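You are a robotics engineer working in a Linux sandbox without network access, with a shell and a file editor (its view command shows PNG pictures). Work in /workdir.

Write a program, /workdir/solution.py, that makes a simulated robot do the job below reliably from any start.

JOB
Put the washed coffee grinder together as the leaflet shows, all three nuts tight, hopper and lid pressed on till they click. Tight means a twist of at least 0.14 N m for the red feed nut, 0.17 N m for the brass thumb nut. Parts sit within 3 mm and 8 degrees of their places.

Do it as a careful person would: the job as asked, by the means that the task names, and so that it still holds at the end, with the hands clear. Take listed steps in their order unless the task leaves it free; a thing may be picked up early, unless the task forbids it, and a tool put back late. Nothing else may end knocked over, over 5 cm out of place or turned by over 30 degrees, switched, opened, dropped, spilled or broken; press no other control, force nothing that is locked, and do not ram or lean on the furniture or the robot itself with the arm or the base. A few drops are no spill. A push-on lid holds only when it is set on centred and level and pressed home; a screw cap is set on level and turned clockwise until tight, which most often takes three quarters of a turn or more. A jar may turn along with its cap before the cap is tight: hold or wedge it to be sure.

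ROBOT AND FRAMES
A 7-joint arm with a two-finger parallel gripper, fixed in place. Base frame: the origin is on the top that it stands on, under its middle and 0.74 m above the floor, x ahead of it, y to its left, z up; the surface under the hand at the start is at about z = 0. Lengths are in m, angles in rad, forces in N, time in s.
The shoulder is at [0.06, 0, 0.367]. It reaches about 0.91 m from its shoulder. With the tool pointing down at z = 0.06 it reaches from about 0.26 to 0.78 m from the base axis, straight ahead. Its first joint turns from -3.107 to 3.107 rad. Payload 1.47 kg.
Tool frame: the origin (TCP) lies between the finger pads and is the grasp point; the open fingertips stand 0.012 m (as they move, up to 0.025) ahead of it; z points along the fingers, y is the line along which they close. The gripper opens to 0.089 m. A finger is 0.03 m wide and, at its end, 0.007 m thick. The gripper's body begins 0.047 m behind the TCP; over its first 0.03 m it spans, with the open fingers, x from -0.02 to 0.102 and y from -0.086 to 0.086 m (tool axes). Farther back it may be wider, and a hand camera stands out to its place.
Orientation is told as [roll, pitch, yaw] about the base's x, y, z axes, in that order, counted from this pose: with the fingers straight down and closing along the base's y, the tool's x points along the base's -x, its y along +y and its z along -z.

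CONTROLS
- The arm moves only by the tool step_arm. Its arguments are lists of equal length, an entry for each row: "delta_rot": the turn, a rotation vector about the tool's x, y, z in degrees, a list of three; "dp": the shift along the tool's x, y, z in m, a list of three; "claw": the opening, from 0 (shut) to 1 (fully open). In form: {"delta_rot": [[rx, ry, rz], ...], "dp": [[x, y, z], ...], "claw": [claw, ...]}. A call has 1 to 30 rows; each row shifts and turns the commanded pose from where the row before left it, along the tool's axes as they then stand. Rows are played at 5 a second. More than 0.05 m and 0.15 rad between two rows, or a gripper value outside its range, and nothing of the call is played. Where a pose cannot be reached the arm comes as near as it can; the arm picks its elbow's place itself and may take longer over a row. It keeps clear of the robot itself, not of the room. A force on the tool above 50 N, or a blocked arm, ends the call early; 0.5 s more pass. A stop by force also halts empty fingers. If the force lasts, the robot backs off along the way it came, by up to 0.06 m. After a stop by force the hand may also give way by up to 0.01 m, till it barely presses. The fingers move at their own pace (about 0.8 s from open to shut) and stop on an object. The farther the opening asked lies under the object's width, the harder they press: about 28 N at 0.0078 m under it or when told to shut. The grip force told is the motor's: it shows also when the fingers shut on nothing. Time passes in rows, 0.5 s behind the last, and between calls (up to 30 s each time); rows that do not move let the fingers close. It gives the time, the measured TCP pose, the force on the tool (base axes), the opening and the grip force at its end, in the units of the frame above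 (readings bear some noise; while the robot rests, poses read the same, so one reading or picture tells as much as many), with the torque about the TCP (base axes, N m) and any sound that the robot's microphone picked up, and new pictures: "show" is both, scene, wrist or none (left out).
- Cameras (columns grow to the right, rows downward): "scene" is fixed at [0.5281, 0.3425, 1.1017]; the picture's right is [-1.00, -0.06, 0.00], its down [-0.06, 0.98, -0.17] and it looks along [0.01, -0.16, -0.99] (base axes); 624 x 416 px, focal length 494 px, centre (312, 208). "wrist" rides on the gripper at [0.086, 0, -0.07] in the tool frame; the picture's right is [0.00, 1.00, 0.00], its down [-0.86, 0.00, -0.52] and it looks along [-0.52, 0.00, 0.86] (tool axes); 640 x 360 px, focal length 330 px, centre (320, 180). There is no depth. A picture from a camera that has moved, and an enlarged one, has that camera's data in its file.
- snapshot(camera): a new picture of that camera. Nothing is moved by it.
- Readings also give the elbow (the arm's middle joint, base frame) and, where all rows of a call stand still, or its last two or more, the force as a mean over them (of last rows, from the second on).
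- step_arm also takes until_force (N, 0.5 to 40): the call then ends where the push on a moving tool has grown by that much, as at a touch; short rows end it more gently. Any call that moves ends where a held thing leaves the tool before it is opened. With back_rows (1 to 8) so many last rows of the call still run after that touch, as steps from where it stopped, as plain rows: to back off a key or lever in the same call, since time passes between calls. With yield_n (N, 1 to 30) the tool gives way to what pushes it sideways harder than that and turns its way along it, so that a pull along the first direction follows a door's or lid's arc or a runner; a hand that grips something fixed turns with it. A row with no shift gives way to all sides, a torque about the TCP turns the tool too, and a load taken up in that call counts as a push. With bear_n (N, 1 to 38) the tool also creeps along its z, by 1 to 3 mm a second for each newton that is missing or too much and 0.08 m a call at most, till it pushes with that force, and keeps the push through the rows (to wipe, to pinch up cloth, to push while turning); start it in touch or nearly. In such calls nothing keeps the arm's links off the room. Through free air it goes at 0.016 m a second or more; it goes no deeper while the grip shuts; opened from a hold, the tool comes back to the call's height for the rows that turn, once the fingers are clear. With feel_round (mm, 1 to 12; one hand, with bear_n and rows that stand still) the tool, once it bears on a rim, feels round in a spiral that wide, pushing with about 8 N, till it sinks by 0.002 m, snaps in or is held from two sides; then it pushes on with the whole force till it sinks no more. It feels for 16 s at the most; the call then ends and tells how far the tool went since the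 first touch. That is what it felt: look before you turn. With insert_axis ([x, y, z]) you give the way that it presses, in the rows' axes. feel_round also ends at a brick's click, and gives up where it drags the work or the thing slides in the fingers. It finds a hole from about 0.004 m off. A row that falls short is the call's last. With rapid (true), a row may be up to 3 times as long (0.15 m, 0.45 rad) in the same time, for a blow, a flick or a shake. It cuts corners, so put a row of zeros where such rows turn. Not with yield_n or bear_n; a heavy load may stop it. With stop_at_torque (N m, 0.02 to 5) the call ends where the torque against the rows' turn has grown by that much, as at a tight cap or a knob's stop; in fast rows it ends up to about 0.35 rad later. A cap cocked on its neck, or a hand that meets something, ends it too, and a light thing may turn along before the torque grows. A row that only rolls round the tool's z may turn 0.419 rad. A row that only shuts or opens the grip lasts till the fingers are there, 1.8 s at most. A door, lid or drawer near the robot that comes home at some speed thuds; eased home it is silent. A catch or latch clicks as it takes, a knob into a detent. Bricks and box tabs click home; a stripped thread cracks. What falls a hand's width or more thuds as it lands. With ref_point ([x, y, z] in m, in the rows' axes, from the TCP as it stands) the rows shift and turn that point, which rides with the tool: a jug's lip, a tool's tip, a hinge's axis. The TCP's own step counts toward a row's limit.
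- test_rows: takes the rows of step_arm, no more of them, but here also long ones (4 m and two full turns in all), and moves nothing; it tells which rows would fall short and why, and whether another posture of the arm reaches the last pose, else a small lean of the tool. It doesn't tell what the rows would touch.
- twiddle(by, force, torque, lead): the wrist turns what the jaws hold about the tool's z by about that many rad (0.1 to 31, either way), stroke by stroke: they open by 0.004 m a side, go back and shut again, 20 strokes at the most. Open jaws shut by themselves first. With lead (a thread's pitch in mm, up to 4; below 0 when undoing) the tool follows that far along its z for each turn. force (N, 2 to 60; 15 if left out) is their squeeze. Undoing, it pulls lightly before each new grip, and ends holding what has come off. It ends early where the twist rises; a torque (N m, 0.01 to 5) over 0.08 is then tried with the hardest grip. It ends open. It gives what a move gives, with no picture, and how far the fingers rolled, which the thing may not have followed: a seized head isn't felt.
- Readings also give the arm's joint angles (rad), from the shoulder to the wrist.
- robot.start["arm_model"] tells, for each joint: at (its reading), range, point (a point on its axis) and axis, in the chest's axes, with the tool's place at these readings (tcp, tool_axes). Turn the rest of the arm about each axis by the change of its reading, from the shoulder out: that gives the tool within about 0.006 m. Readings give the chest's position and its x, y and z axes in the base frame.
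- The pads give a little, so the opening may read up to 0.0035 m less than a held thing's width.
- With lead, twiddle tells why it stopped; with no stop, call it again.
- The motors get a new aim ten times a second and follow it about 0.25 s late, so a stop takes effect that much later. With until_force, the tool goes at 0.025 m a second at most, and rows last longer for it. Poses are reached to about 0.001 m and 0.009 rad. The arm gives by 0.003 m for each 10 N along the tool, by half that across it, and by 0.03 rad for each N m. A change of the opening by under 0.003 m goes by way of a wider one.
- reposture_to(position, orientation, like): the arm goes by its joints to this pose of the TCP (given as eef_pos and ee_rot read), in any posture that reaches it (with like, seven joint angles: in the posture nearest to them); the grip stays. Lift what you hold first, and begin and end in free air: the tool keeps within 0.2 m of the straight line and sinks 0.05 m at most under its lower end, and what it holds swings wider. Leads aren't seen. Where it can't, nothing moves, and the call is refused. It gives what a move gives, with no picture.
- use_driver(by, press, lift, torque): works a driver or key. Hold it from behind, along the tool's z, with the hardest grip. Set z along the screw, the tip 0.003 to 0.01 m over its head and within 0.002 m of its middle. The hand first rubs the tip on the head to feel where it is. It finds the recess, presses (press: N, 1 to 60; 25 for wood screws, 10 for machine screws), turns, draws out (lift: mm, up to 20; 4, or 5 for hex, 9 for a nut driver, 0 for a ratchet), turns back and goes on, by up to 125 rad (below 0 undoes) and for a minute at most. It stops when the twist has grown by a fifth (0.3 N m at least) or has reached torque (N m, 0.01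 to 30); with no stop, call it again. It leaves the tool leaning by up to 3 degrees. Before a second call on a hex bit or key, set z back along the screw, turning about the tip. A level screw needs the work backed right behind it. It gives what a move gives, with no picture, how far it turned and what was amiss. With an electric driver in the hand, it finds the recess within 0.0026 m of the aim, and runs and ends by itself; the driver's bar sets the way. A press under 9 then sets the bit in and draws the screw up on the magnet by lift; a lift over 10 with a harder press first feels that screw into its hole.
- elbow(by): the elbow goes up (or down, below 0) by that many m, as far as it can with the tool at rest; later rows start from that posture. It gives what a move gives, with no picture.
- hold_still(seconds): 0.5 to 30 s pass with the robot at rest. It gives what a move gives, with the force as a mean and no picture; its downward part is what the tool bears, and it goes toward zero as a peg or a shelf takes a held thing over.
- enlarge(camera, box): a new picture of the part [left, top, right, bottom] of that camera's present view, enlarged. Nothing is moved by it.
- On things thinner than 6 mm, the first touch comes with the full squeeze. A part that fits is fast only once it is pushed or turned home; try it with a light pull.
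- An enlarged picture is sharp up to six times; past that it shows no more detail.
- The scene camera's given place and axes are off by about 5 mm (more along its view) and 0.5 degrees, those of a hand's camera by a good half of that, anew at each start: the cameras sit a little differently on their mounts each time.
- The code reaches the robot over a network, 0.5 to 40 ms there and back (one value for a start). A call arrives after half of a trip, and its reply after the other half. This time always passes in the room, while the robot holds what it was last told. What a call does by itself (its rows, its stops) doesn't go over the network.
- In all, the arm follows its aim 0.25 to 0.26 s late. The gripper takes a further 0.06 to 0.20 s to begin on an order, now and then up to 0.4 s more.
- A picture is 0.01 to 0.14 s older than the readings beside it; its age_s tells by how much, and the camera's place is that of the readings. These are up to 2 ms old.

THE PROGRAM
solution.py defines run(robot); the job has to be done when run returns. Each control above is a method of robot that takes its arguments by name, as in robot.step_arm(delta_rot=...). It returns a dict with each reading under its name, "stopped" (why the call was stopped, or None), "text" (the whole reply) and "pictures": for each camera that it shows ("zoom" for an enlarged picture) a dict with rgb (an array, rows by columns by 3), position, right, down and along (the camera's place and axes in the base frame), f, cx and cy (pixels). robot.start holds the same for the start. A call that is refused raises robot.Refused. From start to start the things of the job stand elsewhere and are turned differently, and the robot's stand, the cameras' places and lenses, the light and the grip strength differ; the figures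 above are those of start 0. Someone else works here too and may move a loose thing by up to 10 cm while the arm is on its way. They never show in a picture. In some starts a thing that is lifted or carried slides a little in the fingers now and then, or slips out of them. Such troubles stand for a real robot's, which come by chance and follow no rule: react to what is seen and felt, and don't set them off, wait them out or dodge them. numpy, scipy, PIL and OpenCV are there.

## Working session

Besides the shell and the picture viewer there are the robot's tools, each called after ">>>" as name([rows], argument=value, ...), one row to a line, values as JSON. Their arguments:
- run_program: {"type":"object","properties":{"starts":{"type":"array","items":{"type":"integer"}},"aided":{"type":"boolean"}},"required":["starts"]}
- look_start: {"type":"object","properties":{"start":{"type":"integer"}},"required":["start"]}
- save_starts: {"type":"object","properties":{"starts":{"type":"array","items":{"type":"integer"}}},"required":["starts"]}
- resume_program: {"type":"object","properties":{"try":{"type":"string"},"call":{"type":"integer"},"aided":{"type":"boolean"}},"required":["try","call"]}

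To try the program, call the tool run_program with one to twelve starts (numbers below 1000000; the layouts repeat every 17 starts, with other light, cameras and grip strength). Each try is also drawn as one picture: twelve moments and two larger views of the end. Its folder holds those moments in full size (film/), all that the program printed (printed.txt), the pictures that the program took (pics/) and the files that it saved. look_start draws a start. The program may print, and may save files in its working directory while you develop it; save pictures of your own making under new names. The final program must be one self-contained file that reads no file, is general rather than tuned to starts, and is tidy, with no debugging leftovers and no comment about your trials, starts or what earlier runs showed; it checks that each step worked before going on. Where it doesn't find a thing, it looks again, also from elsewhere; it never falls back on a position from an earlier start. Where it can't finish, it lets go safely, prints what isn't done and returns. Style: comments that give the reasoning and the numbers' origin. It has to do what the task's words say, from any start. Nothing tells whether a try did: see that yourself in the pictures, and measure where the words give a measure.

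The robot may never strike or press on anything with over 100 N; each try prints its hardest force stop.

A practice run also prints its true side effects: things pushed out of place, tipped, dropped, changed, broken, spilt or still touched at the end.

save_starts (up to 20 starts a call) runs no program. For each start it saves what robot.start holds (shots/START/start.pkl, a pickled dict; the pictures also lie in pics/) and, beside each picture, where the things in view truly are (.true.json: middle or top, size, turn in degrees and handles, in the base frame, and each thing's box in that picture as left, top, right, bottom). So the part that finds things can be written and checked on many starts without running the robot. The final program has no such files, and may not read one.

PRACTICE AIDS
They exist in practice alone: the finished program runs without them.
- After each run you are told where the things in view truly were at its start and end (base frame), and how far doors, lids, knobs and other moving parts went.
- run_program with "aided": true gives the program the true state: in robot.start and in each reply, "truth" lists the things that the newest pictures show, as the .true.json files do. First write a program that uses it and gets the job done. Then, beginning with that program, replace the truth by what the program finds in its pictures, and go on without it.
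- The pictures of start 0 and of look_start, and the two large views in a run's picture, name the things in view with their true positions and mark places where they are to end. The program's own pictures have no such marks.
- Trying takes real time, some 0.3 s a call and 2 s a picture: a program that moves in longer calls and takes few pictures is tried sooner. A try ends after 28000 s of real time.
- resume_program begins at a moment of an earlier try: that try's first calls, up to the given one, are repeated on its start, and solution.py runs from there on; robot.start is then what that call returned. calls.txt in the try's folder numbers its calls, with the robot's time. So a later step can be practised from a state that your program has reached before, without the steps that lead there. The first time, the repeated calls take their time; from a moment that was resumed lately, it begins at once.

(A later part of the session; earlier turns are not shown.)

```bash
cd /workdir; cat src/e_sight.py src/g_scan.py src/h_eyes.py
```

```text
# --------------------------------------------------------------- pictures

class Picture:
    """Pixels, and the pose of the camera (x right, y down, z along) that took them."""

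    def __init__(self, rgb, camera, f, centre):
        self.rgb, self.camera, self.f, self.centre = rgb, camera, f, np.array(centre)
        self.size = np.array(rgb.shape[1::-1])
        self.in_front = []  # (shape, pose) of the fingers, where they are in view
        self.hidden = np.zeros(rgb.shape[:2], np.uint8)  # where the robot itself shows
        # The root evens out the grain between dark and bright parts.
        self.smooth = cv2.GaussianBlur(16 * np.sqrt(rgb.astype(np.float32) + 4), (0, 0), 0.7)

    @classmethod
    def of(cls, shot):
        u, _, vt = np.linalg.svd(np.array([shot["right"], shot["down"], shot["along"]]).T)
        return cls(shot["rgb"], pose(shot["position"], u @ vt), shot["f"],
                   (shot["cx"] - 0.5, shot["cy"] - 0.5))

    @property
    def eye(self):
        return self.camera[:3, 3]

    def pixels(self, points):
        p = apply(inv(self.camera), points)
        return self.centre + self.f * p[..., :2] / np.maximum(p[..., 2:], 1e-3)

    def rays(self, uv):
        """Lines of sight, in the camera's axes."""
        uv = (np.asarray(uv) - self.centre) / self.f
        return np.concatenate([uv, np.ones_like(uv[..., :1])], -1)

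    def on_level(self, uv, z=0.0):
        rays = self.rays(uv) @ self.camera[:3, :3].T
        return self.eye + rays * (z - self.eye[2]) / np.minimum(rays[..., 2:], -1e-3)

    def shows(self, uv, border=3):
        return ((uv > border) & (uv < self.size - 1 - border)).all(-1)

    def silhouette(self, shape, T, corner=(0, 0), size=None):
        """A mask of the shape, for the whole picture or a window of it."""
        mask = np.zeros((self.size if size is None else size)[::-1], np.uint8)
        for lump in shape.lumps:
            corners = np.round(self.pixels(apply(T, lump)) - corner).astype(np.int32)
            cv2.fillConvexPoly(mask, cv2.convexHull(corners), 1)
        return mask

    def nearest_edges(self, uv, across, reach):
        """For each pixel, how far across the best colour step lies, and its strength."""
        t = np.arange(-reach - 1, reach + 1.01, 0.5)
        profile = 0
        for aside in (-1.5, 0, 1.5):
            xy = (uv + aside * across[:, ::-1] * [1, -1])[:, None] + t[:, None] * across[:, None]
            profile += cv2.remap(self.smooth, xy.astype(np.float32), None, cv2.INTER_LINEAR,
                                 borderMode=cv2.BORDER_REPLICATE) / 3
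        step, t = np.linalg.norm(profile[:, 2:] - profile[:, :-2], axis=2), t[2:-2]
        before, here, after = step[:, :-2], step[:, 1:-1], step[:, 2:]
        # Among clear steps the nearer one wins.
        worth = np.minimum(here, 30) * np.exp(-(t / reach) ** 2) * (here >= before) * (here > after)
        pick = np.arange(len(uv)), worth.argmax(1)
        a, b, c = before[pick], here[pick], after[pick]
        offset = t[pick[1]] + 0.25 * (a - c) / np.minimum(a - 2 * b + c, -1e-6)
        found = worth[pick] > 0
        return np.where(found, offset, 0), np.where(found, b, 0)

    def trace(self, T, edges):
        """For edges of a thing at T: the places, pixels and pixel directions
        of those in view."""
        points = apply(T, edges[0])
        uv = self.pixels(points)
        tangent = self.pixels(points + 0.1 * MM * edges[1] @ T[:3, :3].T) - uv
        length = np.linalg.norm(tangent, axis=1)
        keep = self.shows(uv)
        keep &= length > 0.1 * length[keep].max(initial=0)  # not those seen end on
        return points[keep], uv[keep], tangent[keep] / length[keep, None]


def unblocked_edges(shape, T, eye, blockers):
    points, along = shape.edges(apply(inv(T), eye))
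    keep = np.ones(len(points), bool)
    for other, place in blockers:
        keep &= ~other.hides(apply(inv(place) @ T, points), apply(inv(place), eye))
    return points[keep], along[keep]


def nudge(p):
    return pose(p[:3], rot(p[3:]))


def fit(shape, T, pictures, give, frame=None, blockers=(), reach=1.5 * MM, camera_give=None):
    """Moves the shape till its edges lie on those in the pictures.

    give is how far T may be off: three shifts and three turns, in the axes of
    frame. With camera_give the cameras are corrected too, all alike. Returns
    the pose, the share of its edges that were found, and the cameras' nudge."""
    frame = pose(T[:3, 3]) if frame is None else frame
    give = np.maximum(np.r_[give, np.zeros(6) if camera_give is None else camera_give], 1e-7)
    p, place = np.zeros(12), T
    models = [unblocked_edges(shape, T, picture.eye, [*blockers, *picture.in_front])
              for picture in pictures]
    for span in reach * np.array([1, 0.7, 0.5, 0.3, 0.3]):
        rows, seen = [], 0
        for picture, edges in zip(pictures, models):
            # Nudging the camera is the same as nudging the scene the other way.
            camera = picture.camera
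            back = camera @ inv(nudge(p[6:])) @ inv(camera)
            points, uv, tangent = picture.trace(back @ place, edges)
            if len(points) < 12:
                continue
            pixel = norm(points.mean(0) - picture.eye) / picture.f
            across = tangent[:, ::-1] * [1, -1]
            offset, strength = picture.nearest_edges(uv, across, max(span / pixel, 1.5))
            # Each edge found fixes a plane through the eye that the point must lie in.
            target = uv + offset[:, None] * across
            normal = np.cross(picture.rays(target), picture.rays(target + tangent))
            normal /= np.linalg.norm(normal, axis=1, keepdims=True)
            local = apply(inv(camera), points)
            in_frame = apply(inv(frame), points)
            normal_f = normal @ (inv(frame) @ camera)[:3, :3].T
            J = np.hstack([normal_f, np.cross(in_frame, normal_f),
                           -normal, -np.cross(local, normal)])
            # Neighbouring points err alike: a picture counts as some 30 points,
            # each good to 0.08 mm or a quarter of a pixel.
            weight = np.clip(strength / 20, 0, 1) * (strength > 4) * 30 / len(points)
            rows.append(np.c_[J, (normal * local).sum(1), weight / max(0.08 * MM, pixel / 4) ** 2,
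                              np.full(len(J), max(span / 3, 0.15 * MM, pixel / 2))])
            seen += len(points)
        if not rows:
            return T, 0.0, np.eye(4)
        rows = np.vstack(rows)
        J, (miss, weight, scale), step = rows[:, :12] * give, rows[:, 12:].T, np.zeros(12)
        for _ in range(6):
            w = weight / (1 + ((miss + J @ step) / scale) ** 2) ** 2
            step = -np.linalg.solve(J.T @ (J * w[:, None]) + np.eye(12),
                                    J.T @ (w * miss) + p / give)
        p += step * give
        place = frame @ nudge(p[:6]) @ inv(frame) @ T
    found = (weight > 0) & (np.abs(miss + J @ step) < 2 * scale)
    return place, found.sum() / seen, nudge(p[6:])


# ---------------------------------------------------------------- finding

def blur(image, sigma):
    return cv2.GaussianBlur(image.astype(np.float32), (0, 0), sigma)


def disc(radius):
    return cv2.getStructuringElement(cv2.MORPH_ELLIPSE, (2 * radius + 1,) * 2)


def table_colour(tint):
    """The table is the big blue thing: its log colour, and the pixels like it."""
    blue, bright = tint[..., 2] - tint[..., 0], tint.mean(-1)
    bluish = (blue > 0.17) & (bright > np.log(55))
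    if bluish.mean() < 0.02:
        raise Trouble("no table in the picture")
    colour = np.median(tint[bluish], axis=0)
    like = (np.abs(blue - colour[2] + colour[0]) < 0.22) & (np.abs(bright - colour.mean()) < 0.55)
    return colour, like & (blue > 0.1)


class TopView(Picture):
    """A picture redrawn as if its camera looked straight down, with a
    millimetre of the table to each pixel, and what is bare table in it."""
    WAYS = 8  # edge directions told apart
    MARGIN = 40  # the farthest that a search slides, in pixels

    def __init__(self, source):
        _, like = table_colour(np.log(blur(source.rgb, 1) + 10))
        like = cv2.morphologyEx(like.astype(np.uint8), cv2.MORPH_OPEN, disc(3))
        ground = source.on_level(np.argwhere(like)[::7, ::-1])[:, :2]
        lo = np.maximum(ground.min(0) - 0.04, [-0.4, -1.0])
        hi = np.minimum(ground.max(0) + 0.04, [1.05, 1.0])
        if (hi - lo).min() < 0.05:
            raise Trouble("no table in the picture")
        x, y = np.meshgrid(np.arange(lo[0], hi[0], MM), np.arange(hi[1], lo[1], -MM))
        uv = source.pixels(np.dstack([x, y, 0 * x])).astype(np.float32)
        rgb = cv2.remap(source.rgb, uv, None, cv2.INTER_LINEAR, borderMode=cv2.BORDER_REPLICATE)
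        eye = source.eye
        super().__init__(rgb, pose(eye, HAND_DOWN), eye[2] / MM,
                         ((eye[0] - lo[0]) / MM, (hi[1] - eye[1]) / MM))
        self.source = source
        self.valid = source.shows(uv, 1) & (cv2.remap(source.hidden, uv, None, 0) == 0)
        self.find_edges()
        self.find_table()

    def find_edges(self):
        dx, dy = (cv2.Sobel(self.smooth, cv2.CV_32F, *d) / 8 for d in ((1, 0), (0, 1)))
        xx, yy, xy = (dx * dx).sum(2), (dy * dy).sum(2), (dx * dy).sum(2)
        self.slope = np.sqrt(xx + yy)
        across = np.arctan2(2 * xy, xx - yy) / 2
        ridge = self.slope >= 0.97 * blur(self.slope, 1.2)
        strength = np.clip((self.slope - 1.5) / 4, 0, 1) * ridge * self.valid
        self.edge_maps = np.stack([
            (100 * blur(strength * (np.abs(wrap(across - k * np.pi / self.WAYS, np.pi)) < 0.4),
                        0.6)).astype(np.uint8) for k in range(self.WAYS)])
        self.edge_maps = np.pad(self.edge_maps, [(0,), (self.MARGIN,), (self.MARGIN,)])

    def find_table(self):
        tint = np.log(blur(self.rgb, 0.8) + 10)
        _, like = table_colour(np.where(self.valid[..., None], tint, 0))
        like &= self.valid & (self.slope < 4)
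        # The light varies over the table, so compare with the table close by.
        small = cv2.resize(np.dstack([tint * like[..., None], like]), None, fx=0.125, fy=0.125,
                           interpolation=cv2.INTER_AREA)
        small = blur(small, 3) + 0.01 * blur(small, 15) + 1e-6 * small.mean((0, 1))
        self.tint = tint - cv2.resize(small[..., :3] / small[..., 3:], tuple(self.size))
        bright = self.tint.mean(2)
        hue = np.linalg.norm(self.tint - bright[..., None], axis=2)
        bare = like & (hue < 0.1) & (bright > -0.35) & (bright < 0.25)
        self.bare = cv2.morphologyEx(bare.astype(np.uint8), cv2.MORPH_OPEN, disc(2)) > 0
        # The table is the hull of its large bare patches.
        _, label, stats, _ = cv2.connectedComponentsWithStats(self.bare.astype(np.uint8))
        area = np.r_[0, stats[1:, cv2.CC_STAT_AREA]]
        self.table = np.zeros(bare.shape, np.uint8)
        if area.max() > 0:
            hull = cv2.convexHull(cv2.findNonZero((area > area.max() / 8)[label].astype(np.uint8)))
            cv2.fillConvexPoly(self.table, hull, 1)
        self.table = (self.table > 0) & self.valid
        # Rings show the table through their middle; 50 mm across at the most.
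        self.covered = self.table & (area < 2200)[label]

    def spots(self):
        """Middles and radii of the round patches that cover the table and
        have some bare table round them, largest first."""
        depth = cv2.distanceTransform(self.covered.astype(np.uint8), cv2.DIST_L2, 5)
        peaks = np.argwhere((depth >= cv2.dilate(depth, disc(4))) & (depth > 5) & (depth < 95))
        circle = np.c_[np.cos(np.arange(0, WHOLE, 0.1)), np.sin(np.arange(0, WHOLE, 0.1))]
        found = []
        for v, u in sorted(peaks.tolist(), key=lambda p: -depth[p[0], p[1]]):
            ring = np.clip((u, v) + (1.3 * depth[v, u] + 10) * circle, 0, self.size - 1).astype(int)
            if (self.bare[ring[:, 1], ring[:, 0]].mean() > 0.15
                    and all(np.hypot(u - a, v - b) > 0.8 * r for a, b, r in found)):
                found.append((u, v, depth[v, u]))
        return found

    def slide(self, shape, T, reach):
        """The best shift of up to reach pixels for the shape's edges, and its worth."""
        points, uv, tangent = self.trace(T, shape.sketch(apply(inv(T), self.eye)))
        if len(uv) < 12:
            return 0.0, T
        way = np.round(np.arctan2(tangent[:, 0], -tangent[:, 1]) * self.WAYS / np.pi).astype(int)
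        windows = np.lib.stride_tricks.sliding_window_view(
            self.edge_maps, (2 * reach + 1,) * 2, axis=(1, 2))
        u, v = (np.round(uv).astype(int) + self.MARGIN - reach).T
        worth = windows[way % self.WAYS, v, u].sum(0, dtype=np.uint16) / len(uv)
        row, col = np.unravel_index(worth.argmax(), worth.shape)
        lifted = 1 - points[:, 2].mean() / self.eye[2]  # what is nearer the eye moves faster
        return worth.max() / 100, shifted(T, np.array([col - reach, reach - row, 0]) * MM * lifted)

    def wipe(self, known):
        """Takes out the edges that the known (shape, pose) pairs explain."""
        explained = np.zeros(self.edge_maps.shape[1:], np.uint8)
        for one in known:
            others = [other for other in known if other is not one]
            _, uv, _ = self.trace(one[1], unblocked_edges(*one, self.eye, others))
            u, v = np.round(uv).astype(int).T + self.MARGIN
            explained[v, u] = 1
        self.edge_maps *= cv2.dilate(explained, disc(2)) == 0

    def outline(self, shape, T):
        """A window of the picture and the shape's silhouette in it."""
        uv = self.pixels(apply(T, shape.points))
        lo = np.clip(uv.min(0) - 11, 0, self.size - 1).astype(int)
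        hi = np.clip(uv.max(0) + 11, lo + 1, self.size).astype(int)
        return np.s_[lo[1]:hi[1], lo[0]:hi[0]], self.silhouette(shape, T, lo, hi - lo)

    def judge(self, shape, T, hue):
        """From 0 to 1: how well the silhouette is covered, how bare a band
        round it is, and how near the hue inside is to the given one."""
        window, mask = self.outline(shape, T)
        band = cv2.dilate(mask, disc(9)) > cv2.dilate(mask, disc(4))
        inside = (mask > 0) & ~self.bare[window]
        if not inside.any() or not band.any():
            return 0.0
        table = self.table[window]
        covered = (self.covered[window] | ~table)[mask > 0].mean()
        bare = (self.bare[window] + 0.6 * ~table)[band].mean()
        red, green, blue = np.median(self.tint[window][inside], axis=0)
        off = np.abs(np.array([red - blue, red - green]) - hue) / (0.3 * hue + [0.15, 0.07])
        # Glare bleaches metal, so a wrong hue counts for a third at the most.
        return covered ** 2 * min(bare / 0.7, 1) ** 0.5 * (1 - np.clip(off.max() - 1, 0, 1) / 3)

    def try_kind(self, kind, rest, u, v):
        """How well the kind, resting that way, explains the spot, and in which pose."""
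        shape = kind.shape
        weight = apply(rest, shape.weight)
        middle = self.on_level((u, v), weight[2])
        period = kind.period if abs(rest[2, 2]) > 0.99 else WHOLE
        yaws = np.arange(0, period + 1e-6, np.clip(3 * MM / shape.radius, 0.05, 0.2))
        reach = int(4 + 0.55 * min(kind.core / MM, 45))
        rest = shifted(rest, -weight * [1, 1, 0])
        worth, T = max((self.slide(shape, flat(*middle[:2], yaw) @ rest, reach) for yaw in yaws),
                       key=lambda tried: tried[0])
        if worth < 0.25:
            return 0.0, T
        give = [3 * MM, 3 * MM, 0, 0, 0, 0.1 * (period > 0)]
        T, share, _ = fit(shape, T, [self.source], give, reach=2 * MM)
        # A thing cut off by the picture's border is no sure find.
        whole = self.source.shows(self.source.pixels(apply(T, shape.points))).mean()
        return share * min(worth / 0.45, 1) * whole * self.judge(shape, T, kind.hue), T

    def claim(self, taken, shape, T):
        """Marks the silhouette as taken, unless it largely is already."""
        window, mask = self.outline(shape, T)
        if not mask.any() or taken[window][mask > 0].mean() > 0.35:
            return False
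        taken[window] |= mask > 0
        return True

    def find(self, kinds, known=(), within=None, fallen=False):
        """The things of these kinds, as (score, kind, pose), best first. What
        the known (shape, pose) pairs explain is passed over, and with within =
        (pose, distance) so is all that lies farther from there. Unless they
        may have fallen, the things are taken to stand upright."""
        taken, found = np.zeros(self.bare.shape, bool), []
        for shape, T in known:
            window, mask = self.outline(shape, T)
            taken[window] |= mask > 0
        sure = taken.copy()
        for u, v, radius in self.spots():
            if sure[v, u] or within and apart(pose(self.on_level((u, v))), within[0]) > within[1]:
                continue
            for kind in kinds:
                least, most = (0.2 if fallen else 0.5) * kind.core, 1.4 * kind.core + 7 * MM
                if not least < radius * MM < most:
                    continue
                for rest in kind.rests if fallen else kind.rests[:1]:
                    score, T = self.try_kind(kind, rest, u, v)
                    if score > 0.42:
                        found.append((score, kind, T))
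                    if score > 0.72:
                        self.claim(sure, kind.shape, T)
        found.sort(key=lambda one: -one[0])
        return [one for one in found if self.claim(taken, one[1].shape, one[2])]

    def find_leaflet(self):
        """A score from 0 to 1 and the leaflet's pose. It is a large pale patch,
        and any long straight side of such a patch may be its lower edge."""
        red, _, blue = np.moveaxis(self.tint, 2, 0)
        pale = self.covered & (self.tint.mean(2) > -0.3) & (blue < red - 0.1)
        pale = cv2.morphologyEx(pale.astype(np.uint8), cv2.MORPH_CLOSE, disc(3))
        contours, _ = cv2.findContours(pale, cv2.RETR_EXTERNAL, cv2.CHAIN_APPROX_SIMPLE)
        best, give = (0.0, None), [0.01, 0.01, 0, 0, 0, 0.03]
        for hull in (cv2.convexHull(c) for c in contours if cv2.contourArea(c) > 15000):
            patch = (cv2.fillConvexPoly(np.zeros_like(pale), hull, 1) > 0) & self.table
            corners = self.on_level(cv2.approxPolyDP(hull, 4, True)[:, 0].astype(float))
            for a, b in zip(corners, np.roll(corners, 1, 0)):
                heading = np.arctan2(*(b - a)[1::-1])
                for end, turn, side in [(a, 0, 1), (b, 0, -1), (a, HALF, -1), (b, HALF, 1)]:
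                    T = flat(*end[:2], heading + turn) @ flat(side * 0.21, 0.0965)
                    if norm(b - a) > 0.08 and self.overlap(T, patch) > 0.6:
                        T, share, _ = fit(LEAFLET, T, [self], give, reach=6 * MM)
                        best = max(best, (share ** 0.5 * self.overlap(T, patch) ** 3, T),
                                   key=lambda one: one[0])
        return best

    def overlap(self, T, patch):
        """How nearly a leaflet at T makes that patch. Its lower edge must be well
        in view, with the table before it."""
        before = self.pixels(apply(T, np.linspace((-0.2, -0.115, 0), (0.2, -0.115, 0), 40)))
        u, v = before[self.shows(before)].astype(int).T
        face = (self.silhouette(LEAFLET, T) > 0) & self.table
        return (face & patch).sum() / (face | patch).sum() * (self.bare[v, u].sum() > 12)


def search(kind, pictures, known, frame, lo, hi):
    """Poses at which the pictures may show a part that lies any way within a box,
    among the known (shape, pose) pairs, as (worth, pose), best first. The best of many
    chance poses are varied less and less, while the views have to agree more and more."""
    shape, chance = kind.shape, np.random.default_rng()
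    middle, views = pose(shape.weight), [TopView(picture) for picture in pictures]
    for view in views:
        view.wipe(known)
    body = shape.points[::1 + len(shape.points) // 100]

    def tried(T, reach):
        worth, T = views[0].slide(shape, T, 2 * reach)
        worth = np.mean([worth] + [view.slide(shape, T, reach)[0] for view in views[1:]])
        sunk = sum(other.contains(apply(inv(place) @ T, body) / MM).mean() for other, place in known)
        return worth * (1 - sunk) ** (12 / (reach + 2)), T

    def varied(T, shift, turn):
        return T @ middle @ nudge(chance.normal(0, [shift] * 3 + [turn] * 3)) @ inv(middle)

    def anywhere():
        rest = kind.rests[chance.integers(len(kind.rests)) * chance.integers(2)]
        x, y, z = chance.uniform(lo, hi)
        return varied(frame @ flat(x, y, chance.uniform(0, WHOLE), z) @ rest, 0, 0.25)

    found = [tried(anywhere(), 10) for _ in range(3000)]
    for count, reach in ((100, 6), (60, 4), (30, 2), (15, 1), (8, 0)):
        found = [tried(T, reach) for _, T in sorted(found, key=lambda one: -one[0])[:count]]
        spread = (reach + 1) * MM
        for _ in range(1200 // count):
            found = [max(one, tried(varied(one[1], spread, 0.7 * spread / shape.radius), reach),
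                         key=lambda one: one[0]) for one in found]
    return sorted(found, key=lambda one: -one[0])
# ---------------------------------------------------------------- cameras

class Eyes:
    """Takes pictures. The hand camera's place is taken from the tool's pose and
    a mount that gets corrected, since the one told is some mm off."""

    def __init__(self, robot, arm):
        self.robot, self.arm = robot, arm
        self.wide = Picture.of(robot.start["pictures"]["wrist"])
        self.told = self.mount = inv(arm.tool) @ self.wide.camera
        self.scene_error = np.zeros(3)

    def hand_view(self, points=None):
        """A picture from the hand, enlarged to the points if any are given."""
        self.arm.rest()
        if points is None:
            shot = self.robot.snapshot(camera="wrist")["pictures"]["wrist"]
        else:
            self.wide.camera, size = self.arm.tool @ self.mount, self.wide.size
            uv = self.wide.pixels(points)
            half = size * np.clip(((np.ptp(uv, axis=0) + 30) / size).max(), 0.2, 0.98) / 2
            middle = np.clip((uv.min(0) + uv.max(0)) / 2, half, size - half)
            frame = np.r_[middle - half, middle + half].tolist()
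            shot = self.robot.enlarge(camera="wrist", box=frame)["pictures"]["zoom"]
        picture = Picture.of(shot)
        # The camera's axes are told more finely than the tool's angles.
        picture.tool = pose(self.arm.tool[:3, 3], (picture.camera @ inv(self.told))[:3, :3])
        picture.camera = picture.tool @ self.mount
        picture.in_front = fingers(picture.tool, self.arm.width)
        for shape, T in picture.in_front:
            picture.hidden |= picture.silhouette(shape, T)
        return picture

    def scene_view(self):
        """The scene picture, pieced together from enlarged ninths of it."""
        whole = Picture.of(self.robot.snapshot(camera="scene")["pictures"]["scene"])
        width, height = whole.size
        rgb = cv2.resize(whole.rgb, (3 * width, 3 * height), interpolation=cv2.INTER_CUBIC)
        _, table = table_colour(np.log(blur(rgb, 2) + 10))
        for i, j in itertools.product(range(3), repeat=2):
            window = np.s_[j * height:(j + 1) * height, i * width:(i + 1) * width]
            if table[window].mean() > 0.04:
                frame = (np.array([i, j, i + 1, j + 1]) / 3 * [width, height, width, height])
                shot = self.robot.enlarge(camera="scene", box=frame.tolist())["pictures"]["zoom"]
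                tile = cv2.resize(shot["rgb"], (width, height))
                # Each ninth has an exposure of its own.
                gain = np.median(((rgb[window] + 1.0) / (tile + 1.0))[table[window]], axis=0)
                rgb[window] = np.clip(tile * gain, 0, 255)
        picture = Picture(rgb, shifted(whole.camera, -self.scene_error), 3 * whole.f,
                          3 * whole.centre + 1)
        self.mask_arm(picture)
        return picture

    def mask_arm(self, picture):
        """The white arm could pass for the leaflet, and the fingers for a part."""
        arm, own = self.arm, hand_balls(self.arm.width)
        links = arm.chain.balls(arm.joints)
        between = np.linspace(links[:-1], links[1:], 5).reshape(-1, 4)
        balls = np.vstack([between, np.c_[apply(arm.tool, own[:, :3]), own[:, 3]]])
        depths = apply(inv(picture.camera), balls[:, :3])[:, 2]
        for (u, v), radius, depth in zip(picture.pixels(balls[:, :3]), balls[:, 3], depths):
            if depth > 0.1:
                size = picture.f * (radius + 6 * MM) / depth
                cv2.circle(picture.hidden, (int(u), int(v)), int(size), 1, -1)
```

```bash
cd /workdir; cat dev/dbg.py dev/x_drop.py dev/build.sh dev/ev.sh dev/lg.sh dev/ed.py dev/t_plan.py; ls dev
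```

```text
# ---- dev only
import pickle,time,os,sys,builtins
_LOG=open('log.txt','w'); _T0=time.time()
def print(*a,**k): builtins.print(*a,file=_LOG,flush=True)
np.set_printoptions(precision=2,suppress=True,linewidth=200,legacy="1.25")
_fit=fit; _best=best_fit; _N=[0]; _Q=[0]
def P6(T): return '%s r%s'%(T[:3,3]*1e3,np.degrees(rotvec(T)))
def overlay(pic,shape,T,bl,name):
    im=cv2.resize(pic.rgb,None,fx=1.5,fy=1.5,interpolation=cv2.INTER_CUBIC); im=(255*(im/255.)**0.75).astype('u1')
    _,uv,_=pic.trace(T,unblocked_edges(shape,T,pic.eye,[*bl,*pic.in_front]))
    for u in (uv+.5)*1.5-.5: cv2.circle(im,(int(u[0]*16),int(u[1]*16)),12,(0,255,0),-1,cv2.LINE_AA,4)
    cv2.imwrite(name,im[...,::-1],[1,88])
def _rep(who,shape,T,r,pictures,frame,blockers):
    _N[0]+=1; d=inv(frame if frame is not None else pose(T[:3,3])); D=d@r[0]@inv(T)@inv(d)
    print('   fit%d %s share %.2f delta %s'%(_N[0],who,r[1],P6(D)), 'tilt %.0f'%np.degrees(tilt_of(r[0])) if who=='examine' else '')
    for k,p in enumerate(pictures[-2:] if who in('examine','see_on_seat') else pictures[-1:]): overlay(p,shape,r[0],blockers,'fit%03d%s.jpg'%(_N[0],'b'*k))
def fit(shape,T,pictures,give,frame=None,blockers=(),*a,**k):
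    r=_fit(shape,T,pictures,give,frame,blockers,*a,**k)
    who=sys._getframe(1).f_code.co_name
    if who not in('try_kind','find_leaflet','<genexpr>','measure','fit_mount'): _rep(who,shape,T,r,pictures,frame,blockers)
    return r
def best_fit(shape,guesses,pictures,give,**o):
    r=_best(shape,guesses,pictures,give,**o)
    if pictures and sys._getframe(1).f_code.co_name!='fit_in_hand': _rep(sys._getframe(1).f_code.co_name,shape,guesses[0],r,pictures,o.get('frame'),o.get('blockers',()))
    return r
def st(a,tag=''):
    print('  ',tag,'t%.0f'%a.reply['time_s'],'wall %.0f'%(time.time()-_T0),'#%d'%NCALL[0],'p',a.tool[:3,3]*1e3,'err',(a.tool-a.aim)[:3,3]*1e3,'w %.1f'%(a.width*1e3),'F',np.array(a.reply['force']),'tw %.1f lean %.1f q7 %.1f'%(stance(a.tool)[3],stance(a.tool)[5],a.joints[6]))
_note=Arm.note
KNOWN={'time_s','eef_pos','ee_rot','force','wrist_torque','width','gripper_force','joint angles','elbow','chest position','chest axes','stopped','text','pictures','truth','arm_model'}
NCALL=[0]
def note(self,r):
    x={k:v for k,v in r.items() if k not in KNOWN and 'mean' not in k and 'joints allow' not in k and 'stopped in' not in k}
    if (r.get('stopped') and 'as much as was asked' not in r['stopped']) or x: print('     > t%.1f'%r['time_s'],'z %.1f'%(r['eef_pos'][2]*1e3),'w %.1f'%(r['width']*1e3),(r.get('stopped') or '').replace('the force on the tool changed by as much as was asked; the commanded pose now lies on the row\'s line, as far along as the tool got','touch'),x or '')
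    return _note(self,r)
Arm.note=note
class Counted:
    def __init__(s,r): s._r=r
    def __getattr__(s,n):
        v=getattr(s._r,n)
        if n in('start','Refused'): return v
        def f(**k): NCALL[0]+=1; return v(**k)
        return f
def _wrap(cls,name,after):
    f=getattr(cls,name)
    def g(self,*a,**k):
        r=f(self,*a,**k); after(self,r,*a); return r
    setattr(cls,name,g)
def _part(j,tag):
    a=j.arm; print('   %s t%.0f'%(tag,a.reply['time_s']),P6(inv(j.base)@a.tool@j.held.pose),'F',np.array(a.reply['force']))
_wrap(Workplace,'survey',lambda j,r:(st(j.arm,'survey'),print('   base',P6(j.base),'parts',len(j.loose))))
_wrap(Workplace,'calibrate',lambda j,r:(st(j.arm,'calibrated'),print('   base',P6(j.base),'mount',P6(inv(j.eyes.told)@j.eyes.mount),j.eyes.scene_error*1e3)))
_lih=Handling.look_in_hand
def _l(self):
    b=self.held.pose; r=_lih(self); print('   in hand',r,'moved',P6(pose((self.held.pose-b)[:3,3],(self.held.pose@inv(b))[:3,:3]))); return r
Handling.look_in_hand=_l
_wrap(Handling,'pick',lambda j,r,*a:st(j.arm,'picked '+a[0].kind.name))
_wrap(Handling,'set_down',lambda j,r,*a:st(j.arm,'set down tilt %.0f'%np.degrees(tilt_of(j.loose[-1].pose))))
_wrap(Assembly,'bring',lambda j,r,*a:_part(j,'over'))
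_wrap(Assembly,'put_on',lambda j,r,*a:st(j.arm,'put on'))
_wrap(Assembly,'tighten',lambda j,r,*a:st(j.arm,'tight'))
_init=Workplace.__init__; JOB=[]
def _i(self,robot): _init(self,Counted(robot)); JOB.append(self)
Workplace.__init__=_i
_wrap(Arm,'lower',lambda a,r,*k:JOB[0].held and JOB[0].base is not None and apart(a.tool,JOB[0].base)<.12 and _part(JOB[0],'lowered'))
_rec=Assembly.recover
def _r(self,*a): st(self.arm,'recover'); return _rec(self,*a)
Assembly.recover=_r
_wrap(Assembly,'press_home',lambda j,r,*a:st(j.arm,'pressed'))
_wrap(Workplace,'measure_base',lambda j,r,*a:print('   base now',P6(j.base)))
_wrap(Arm,'swing_elbow',lambda a,r,s:print('   swung to %.2f: %.2f room %.0f'%(s,a.joints[2],1e3*JOB[0].arm_room([a.joints])),'err',(a.tool-_AIM[0])[:3,3]*1e3))
_se=Arm.swing_elbow; _AIM=[0]
def _s(a,s): _AIM[0]=a.aim; return _se(a,s)
Arm.swing_elbow=_s
_wrap(Workplace,'calibrate',lambda j,r:print('   wall',[(round(np.degrees(yaw_of(b.frame)),1),round(b.distance(np.zeros((1,3)))[0],3)) for b in j.walls()],'leaflet %.2f'%j.leaflet_score,P6(j.leaflet)))
_ffh=Assembly.feel_for_hole
def _f(self):
    a=self.arm; tr=[]; pl=a.play
    def play(*k,**o):
        r=pl(*k,**o); T=inv(self.base)@a.tool@self.held.pose; tr.append('(%.1f,%.1f,%.1f|%.0f,%.0f,%.0f|%.2f)'%(*T[:3,3]*1e3,*(self.base[:3,:3].T@a.force),a.torque[2])); return r
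    a.play=play
    try: r=_ffh(self)
    finally: del a.play
    print('   spiral',r,len(tr),' '.join(tr)); return r
Assembly.feel_for_hole=_f
_MIN=[1.0]; _n2=Arm.note
def note2(self,r):
    _n2(self,r)
    if JOB and JOB[0].leaflet is not None and len(JOB[0].table):
        room=JOB[0].arm_room([self.joints])
        if room<min(_MIN[0]-.003,.03): _MIN[0]=room; print('   ARM ROOM %.0f'%(room*1e3),'#%d'%NCALL[0],self.joints)
Arm.note=note2
_ma=Eyes.mask_arm
def _m(self,p):
    _ma(self,p); im=p.rgb.copy(); im[p.hidden>0,1]//=2; cv2.imwrite('mask%03d.jpg'%NCALL[0],cv2.resize(im,None,fx=.4,fy=.4,interpolation=cv2.INTER_AREA)[...,::-1])
Eyes.mask_arm=_m
_ti=Workplace.take_in
def _t(self,*a,**k):
    before={id(t):t.pose for t in self.loose}; r=_ti(self,*a,**k)
    for t in self.loose:
        if id(t) in before and apart(before[id(t)],t.pose)>.015: print('   MOVED',t.kind.name,before[id(t)][:2,3]*1e3,'->',t.pose[:2,3]*1e3,'#%d'%NCALL[0])
    return r
Workplace.take_in=_t
_ph=Assembly.press_home
def _p(self):
    a=self.arm; tr=[]; pl=a.play
    def play(*k,**o):
        h=a.heard; r=pl(*k,**o); T=inv(self.base)@a.tool; tr.append('(%.1f,%.1f,%.1f|%.1f,%.1f,%.1f%s)'%(*T[:3,3]*1e3,*(self.base[:3,:3].T@a.force),' '+a.heard if a.heard!=h else '')); return r
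    a.play=play
    try: _ph(self)
    finally: del a.play; print('   press',' '.join(tr[2:]))
Assembly.press_home=_p
_ho=Handling.holds
def _h(self,held):
    r=_ho(self,held)
    if not r: print('   width %.1f for %.1f'%(self.arm.width*1e3,held.grip.width*1e3))
    return r
Handling.holds=_h
_isat=Arm.is_at
def _ia(self,goal):
    r=_isat(self,goal)
    if not r: print('   OFF #%d'%NCALL[0],(self.tool-goal)[:3,3]*1e3,'%.3f'%norm(rotvec(inv(goal)@self.tool)),'F',self.force,self.joints)
    return r
Arm.is_at=_ia

# experiment: lets parts go over the grinder, saves what that looks like (run aided)
_RNG=np.random.default_rng(); _DROPS={}; _FIRST=_RNG.integers(0,9); _bring=Assembly.bring; _ND=[0]; _TRUTH=[None]
_cg=Counted.__getattr__
def _ga(s,n):
    v=_cg(s,n)
    if n not in('enlarge','snapshot'): return v
    def f(**k):
        r=v(**k); _TRUTH[0]=r.get('truth'); return r
    return f
Counted.__getattr__=_ga
def _drop(self,seat):
    kind=self.held.kind
    if STEPS.index(kind)<_FIRST*(_FIRST>1) or _DROPS.get(kind,0)>=2 or self.arm.reply['time_s']>2300: return _bring(self,seat)
    _DROPS[kind]=_DROPS.get(kind,0)+1
    over=max(kind.entry+0.025,BASE.height+0.015-seat[2,3]); place=self.placing(seat)
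    off=_RNG.normal(0,_RNG.choice([.003,.008,.025]),2)
    if kind.shape is CHUTE: off=(self.base[:3,:3]@[_RNG.choice([-.04,.04]),.066+_RNG.uniform(-.03,.03),0])[:2]
    self.go(shifted(self.goal_for(place,over),[*off,0]))
    self.arm.opening=self.held.grip.width+.006; self.arm.play([self.arm.aim]*6)
    held=self.held; self.held=None; aim=self.arm.aim
    self.arm.move(shifted(aim,.03*UP))
    top=max(apply(T,s.points)[:,2].max() for s,T in self.grinder())
    pics=[]; tr=[]
    for _ in itertools.islice(self.viewpoints(self.base[:3,3]+(top-.02)*UP,.235),4):
        pics.append(self.eyes.hand_view(self.base[:3,3]+(top-.02)*UP+.09*np.vstack([np.eye(3),-np.eye(3)])))
        t=_TRUTH[0]; t=t.get('things',t) if isinstance(t,dict) else t
        tr+=[x for x in (t or []) if x['name']==kind.name]
    _ND[0]+=1
    pickle.dump(dict(kind=kind.name,base=self.base,fitted=[(t.kind.name,t.pose) for t in self.fitted],truth=tr,
        pics=[dict(rgb=p.rgb,camera=p.camera,f=p.f,centre=p.centre,hidden=p.hidden,tool=p.tool,width=self.arm.width) for p in pics]),open('drop%02d.pkl'%_ND[0],'wb'))
    print('DROP',_ND[0],kind.name,off*1e3,{str((apply(inv(self.base),x['centre'])*1e3).round())+' tilt %s'%x.get('tilt') for x in tr})
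    where=aim@held.pose; self.lost[kind]=where[:3,3]
    if apart(where,self.base@seat)<.03: self.confirm(kind,seat); raise Trouble('fell into place')
    raise Trouble('dropped')
Assembly.bring=_drop
ATTEMPTS=9
_search=search
def search(*a):
    r=_search(*a); print('   search',['%.2f %s t%.0f'%(w,(apply(inv(JOB[0].base)@T,a[0].shape.weight)*1e3).round(),np.degrees(tilt_of(T))) for w,T in r[:4]]); return r
#!/bin/bash
# usage: build.sh extra_files...   -> solution.py
cd /workdir; cat "$@" > solution.py; python3 -m py_compile solution.py && wc -l solution.py
#!/bin/bash
# events of runs
for d in "$@"; do echo "== $d  spirals $(grep -c spiral $d/log.txt) tight $(grep -c 'torque asked' $d/log.txt) sounds $(grep -o "heard': '[a-z, ]*" $d/log.txt | cut -c10- | tr '\n' ';')"; dev/lg.sh $d 140 | grep -v "spiral True\|base now\|^   survey\|^   wall\|^   base \|calibrated\|swung\|^   press\|heard\|recover\|set down tilt 0\|is assembled"; done
#!/bin/bash
# condensed log
grep -v "fit_mount\|hardest press\|stops so far\|^   fit[0-9]\|^   lowered\|^   over\|^   put on\|^fitted\|^   picked\|^   tight\|fingers rolled" $1/log.txt | awk '/in hand True/{split($0,a,/[][]/); n=split(a[2],v," "); m=0; for(i=1;i<=n;i++){x=v[i]<0?-v[i]:v[i]; if(x>m)m=x}; if(m<0.8)next} {print}' | cut -c1-${2:-170}
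def sub(f,a,b,n=1):
    s=open(f).read(); assert s.count(a)==n,(f,a,s.count(a)); open(f,'w').write(s.replace(a,b))
def between(f,a,b,new):
    s=open(f).read(); i=s.index(a); j=s.index(b,i) if b else len(s); open(f,'w').write(s[:i]+new+s[j:])
import sys; exec(open('/workdir/dev/common.py').read())
for f in ('f_room','h_eyes','i_job','j_build'): exec(open(f'/workdir/src/{f}.py').read())
class R: pass
def world(s):
    r=R(); r.start=pickle.load(open(f'/workdir/shots/{s}/start.pkl','rb')); j=Handling(r)
    tr=truth(s)
    for t in json.load(open(f'/workdir/shots/{s}/pics/000_wrist.true.json'))['things']:
        if not any(n==t['name'] and np.hypot(x-t['centre'][0],y-t['centre'][1])<.03 for n,x,y,_ in tr): tr.append((t['name'],t['centre'][0],t['centre'][1],t['yaw']))
    for n,x,y,yaw in tr:
        T=flat(x,y,np.radians(yaw))
        if n=='leaflet': j.leaflet=T
        elif n=='grinder base': j.base=T@flat(0,.0015)
        else: j.loose.append(Thing([k for k in STEPS if k.name==n][0],T))
    P=mosaic(s)[0] if s in STARTS else Picture.of(r.start['pictures']['scene'])
    V=TopView(P); j.note_table(V); j.V=V
    if j.leaflet is None: j.leaflet=V.find_leaflet()[1] if s!=12 else flat(.319,-.532,2.304)
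    return j
if __name__=='__main__':
  for s in map(int,sys.argv[1:]):
    j=world(s); out=[]; t0=time.time(); n=len(j.loose)
    for kind in STEPS:
        for seat in kind.seats:
            ts=[t for t in j.loose if t.kind is kind]
            if ts:
                t=ts[0]; rr=stance(t.pose@pose(axes=HAND_DOWN))[1]
                r=next(j.grasps(t,seat),None)
                if r is None: out.append('FAIL '+kind.name+'(r%.2f)'%rr)
                elif r[2]>=0 or stance(r[0])[5]**2>1e-4: out.append('%s%s(r%.2f lean %.1f tw %.1f)'%('RELAY '*(r[2]>=0),kind.name.split()[-1],rr,stance(r[0])[5],stance(r[0])[3]))
                j.loose.remove(t)
            j.fitted.append(Thing(kind,seat))
    print(s,[(round(np.degrees(yaw_of(b.frame)),1),round(b.distance(np.zeros((1,3)))[0],3)) for b in j.walls()],'%.0fs'%(time.time()-t0),', '.join(out),flush=True)
base0.py
build.sh
cands.py
common.py
dbg.py
ed.py
ev.sh
fit_base.py
fit_base2.py
fit_base3.py
fit_base4.py
fit_base5.py
fit_parts.py
lg.sh
shapefit.py
t_cal.py
t_far.py
t_hand.py
t_kin.py
t_leaf.py
t_links.py
t_links2.py
t_mount.py
t_null.py
t_plan.py
t_regrasp.py
t_rests.py
t_right.py
t_scan.py
t_search0.py
t_seat.py
t_wall.py
x_drop.py
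x_feel.py
x_first.py
x_hand.py
x_high.py
x_motion.py
x_null.py
x_pop.py
x_pull.py
x_raw.py
x_short.py
x_survey.py
x_swing.py
```

```bash
cd /workdir; dev/lg.sh runs/037_start5 200 | grep -n -B14 -A8 "ARM ROOM -" | head -80; tail -20 runs/037_start5/printed.txt
```

```text
31-   swung to 0.00: -0.10 room 194 err [-0.35  0.14 -0.39]
32-cone burr: the hand cannot get at it
33-   recover t650 wall 647 #526 p [ 422.8 -248.9  222.6] err [-0.24  0.21  0.3 ] w 36.7 F [ 1.  -1.  -0.6] tw 1.4 lean 0.0 q7 -1.4
34-   swung to 0.00: -0.05 room 121 err [-0.13 -0.27 -0.32]
35-   swung to -0.25: -0.23 room 263 err [-0.46 -0.16  0.28]
36-   search ['0.23 [  0.   0. 105.] t175', '0.22 [  0.  -1. 113.] t6', '0.22 [ -0.  -1. 114.] t4', '0.22 [ -1.  -1. 105.] t162']
37-   swung to 0.00: -0.06 room 196 err [-0.27  0.02 -0.1 ]
38-   in hand False moved [0. 0. 0.] r[0. 0. 0.]
39-   ARM ROOM 28 #697 [-0.02  0.9  -0.01  1.93 -0.49  1.38  2.98]
40-   set down tilt 118 t846 wall 920 #699 p [ 342.3 -112.7  121.3] err [0.17 2.73 1.2 ] w 42.5 F [ 0.4 -0.6  0.2] tw -2.2 lean 1.1 q7 2.9
41-   swung to -0.75: -0.75 room 103 err [0.07 0.43 0.2 ]
42-   swung to -0.75: -0.76 room 146 err [ 0.27  0.13 -0.2 ]
43-   swung to -0.75: -0.75 room 189 err [-0.53 -0.17  0.1 ]
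44-   swung to 0.75: 0.65 room 277 err [-0.13  0.13  0.2 ]
45:   ARM ROOM -12 #714 [ 0.12 -1.32 -0.67  2.92 -0.7   0.93  0.1 ]
46-cone burr: the hand did not get there: stopped in row 26: the arm was blocked (forearm on something outside); the commanded pose is now the measured one
47-   recover t868 wall 939 #714 p [ 333.6 -127.2  344.8] err [0. 0. 0.] w 42.5 F [-0.7 -1.1  0.2] tw 0.3 lean 0.6 q7 0.1
48-   swung to -0.25: -0.26 room 86 err [ 0.   0.  -0.8]
49-   swung to 0.50: 0.45 room 222 err [0.23 0.1  0.1 ]
50-   swung to -0.25: -0.22 room 128 err [0.05 0.35 0.33]
51-   swung to 0.75: 0.70 room 191 err [-0.2  0.   0. ]
52-   swung to 0.25: 0.23 room 181 err [0.19 0.23 0.59]
53-   swung to 0.00: -0.03 room 195 err [-0.38 -0.64 -0.32]
```

```bash
cd /workdir; dev/lg.sh runs/037_start7 200 | tail -50; tail -40 runs/037_start7/calls.txt | cut -c1-260
```

```text
   survey t4 wall 22 #11 p [369.5  -6.8 370. ] err [0. 0. 0.] w 88.8 F [-0.7  0.1  0.4] tw 0.0 lean 0.0 q7 0.0
   base [ 368.48 -340.12    0.  ] r[ -0.     0.   133.55] parts 14
   swung to 0.25: 0.10 room 207 err [ 0.23 -0.13  0.1 ]
   calibrated t62 wall 76 #46 p [ 347.1 -339.6  163.2] err [-0.2  0.   0.1] w 88.8 F [ 0.2 -1.   0.4] tw 2.3 lean 0.0 q7 -2.2
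   base [ 346.74 -340.37    0.  ] r[ -0.     0.   133.98] mount [-0.64  0.62  3.17] r[-0.03 -0.05  0.24] [21.73  0.25 -0.  ]
   wall [(134.7, 0.427)] leaflet 0.78 [ 364.5  -748.87    0.  ] r[ -0.     0.   139.23]
   swung to 0.00: -0.03 room 139 err [ 0.  -0.9  0.7]
   spiral False 61 (0.2,-0.2,103.7|4,-1,6|-0.02) (0.3,-0.2,103.7|3,-1,5|-0.03) (0.2,-0.3,103.7|5,-1,6|-0.07) (0.3,-0.3,103.7|3,-0,5|-0.04) (0.3,-0.3,103.7|3,-0,5|-0.01) (0.3,-0.3,103.7|1,0,4|-0.04) (0
grounds sweeper: it sticks 34 mm short of its place
   recover t210 wall 213 #168 p [ 346.1 -339.2  139.4] err [ 2.73 -1.02  0.7 ] w 20.7 F [1.8 0.1 1.1] tw 0.1 lean 0.0 q7 -0.1
   set down tilt 0 t229 wall 227 #177 p [ 146.3 -399.6  126.4] err [-2.5  4.3  0.1] w 33.8 F [1.1 0.3 0.2] tw 0.0 lean 0.0 q7 -0.1
   in hand True moved [-0.66 -0.03  1.23] r[ 0.05  0.1  -0.46]
   swung to 0.00: -0.07 room 202 err [0.3  0.1  0.48]
     > t517.7 z 190.6 w 5.0 stopped in row 10: the held thing left the tool; the commanded pose is now the measured one {'heard': 'thud'}
spacer sleeve: it has slipped out of the fingers
   recover t518 wall 449 #305 p [ 368.  -345.2  190.6] err [0. 0. 0.] w 5.0 F [-1.1  0.1 -0.4] tw 0.0 lean -0.2 q7 -0.0
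spacer sleeve: the robot refused: it found no way there; nothing moved
   recover t543 wall 476 #326 p [ 252.  -159.   274.7] err [ 0.45 -1.34 -0.47] w 5.0 F [ 0.4 -0.6 -0.2] tw -0.8 lean 0.3 q7 0.2
spacer sleeve: the robot refused: it found no way there; nothing moved
   recover t543 wall 493 #343 p [ 252.  -159.   274.7] err [ 0.45 -1.34 -0.47] w 5.0 F [ 0.4 -0.6 -0.2] tw -0.8 lean 0.3 q7 0.2
spacer sleeve: the robot refused: it found no way there; nothing moved
   recover t543 wall 509 #360 p [ 252.  -159.   274.7] err [ 0.45 -1.34 -0.47] w 5.0 F [ 0.4 -0.6 -0.2] tw -0.8 lean 0.3 q7 0.2
spacer sleeve: the robot refused: it found no way there; nothing moved
   recover t543 wall 527 #377 p [ 252.  -159.   274.7] err [ 0.45 -1.34 -0.47] w 5.0 F [ 0.4 -0.6 -0.2] tw -0.8 lean 0.3 q7 0.2
spacer sleeve: the robot refused: it found no way there; nothing moved
   recover t543 wall 547 #394 p [ 252.  -159.   274.7] err [ 0.45 -1.34 -0.47] w 5.0 F [ 0.4 -0.6 -0.2] tw -0.8 lean 0.3 q7 0.2
spacer sleeve: the robot refused: it found no way there; nothing moved
   recover t543 wall 561 #411 p [ 252.  -159.   274.7] err [ 0.45 -1.34 -0.47] w 5.0 F [ 0.4 -0.6 -0.2] tw -0.8 lean 0.3 q7 0.2
spacer sleeve: the robot refused: it found no way there; nothing moved
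   recover t543 wall 577 #428 p [ 252.  -159.   274.7] err [ 0.45 -1.34 -0.47] w 5.0 F [ 0.4 -0.6 -0.2] tw -0.8 lean 0.3 q7 0.2
spacer sleeve: the robot refused: it found no way there; nothing moved
stopped: the spacer sleeve would not go on
while leaving: the robot refused: it found no way there; nothing moved
not done: spacer sleeve, spacer sleeve, burr carrier, ring burr, throat plate, brass thumb nut, brass thumb nut, orange scale ring, bean hopper, grinder lid
398 575.0 s test_rows
399 575.3 s test_rows
400 575.5 s test_rows
401 575.8 s test_rows
402 576.1 s test_rows
403 576.3 s test_rows
404 576.6 s test_rows
405 577.2 s test_rows
406 578.9 s test_rows
407 579.1 s test_rows
408 579.4 s test_rows
409 579.6 s test_rows
410 579.9 s test_rows
411 580.7 s test_rows
412 580.9 s test_rows
413 581.1 s test_rows
414 581.3 s test_rows
415 581.6 s test_rows
416 581.8 s test_rows
417 582.1 s test_rows
418 582.3 s test_rows
419 582.7 s test_rows
420 583.0 s test_rows
421 583.7 s test_rows
422 585.8 s test_rows
423 586.1 s test_rows
424 586.4 s test_rows
425 586.7 s test_rows
426 587.1 s test_rows
427 588.1 s test_rows
428 588.4 s test_rows
429 588.6 s test_rows
430 588.9 s test_rows
431 589.2 s test_rows
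432 589.4 s test_rows
433 589.6 s test_rows
434 589.9 s test_rows
435 590.3 s test_rows
436 590.5 s test_rows
437 591.2 s test_rows
```

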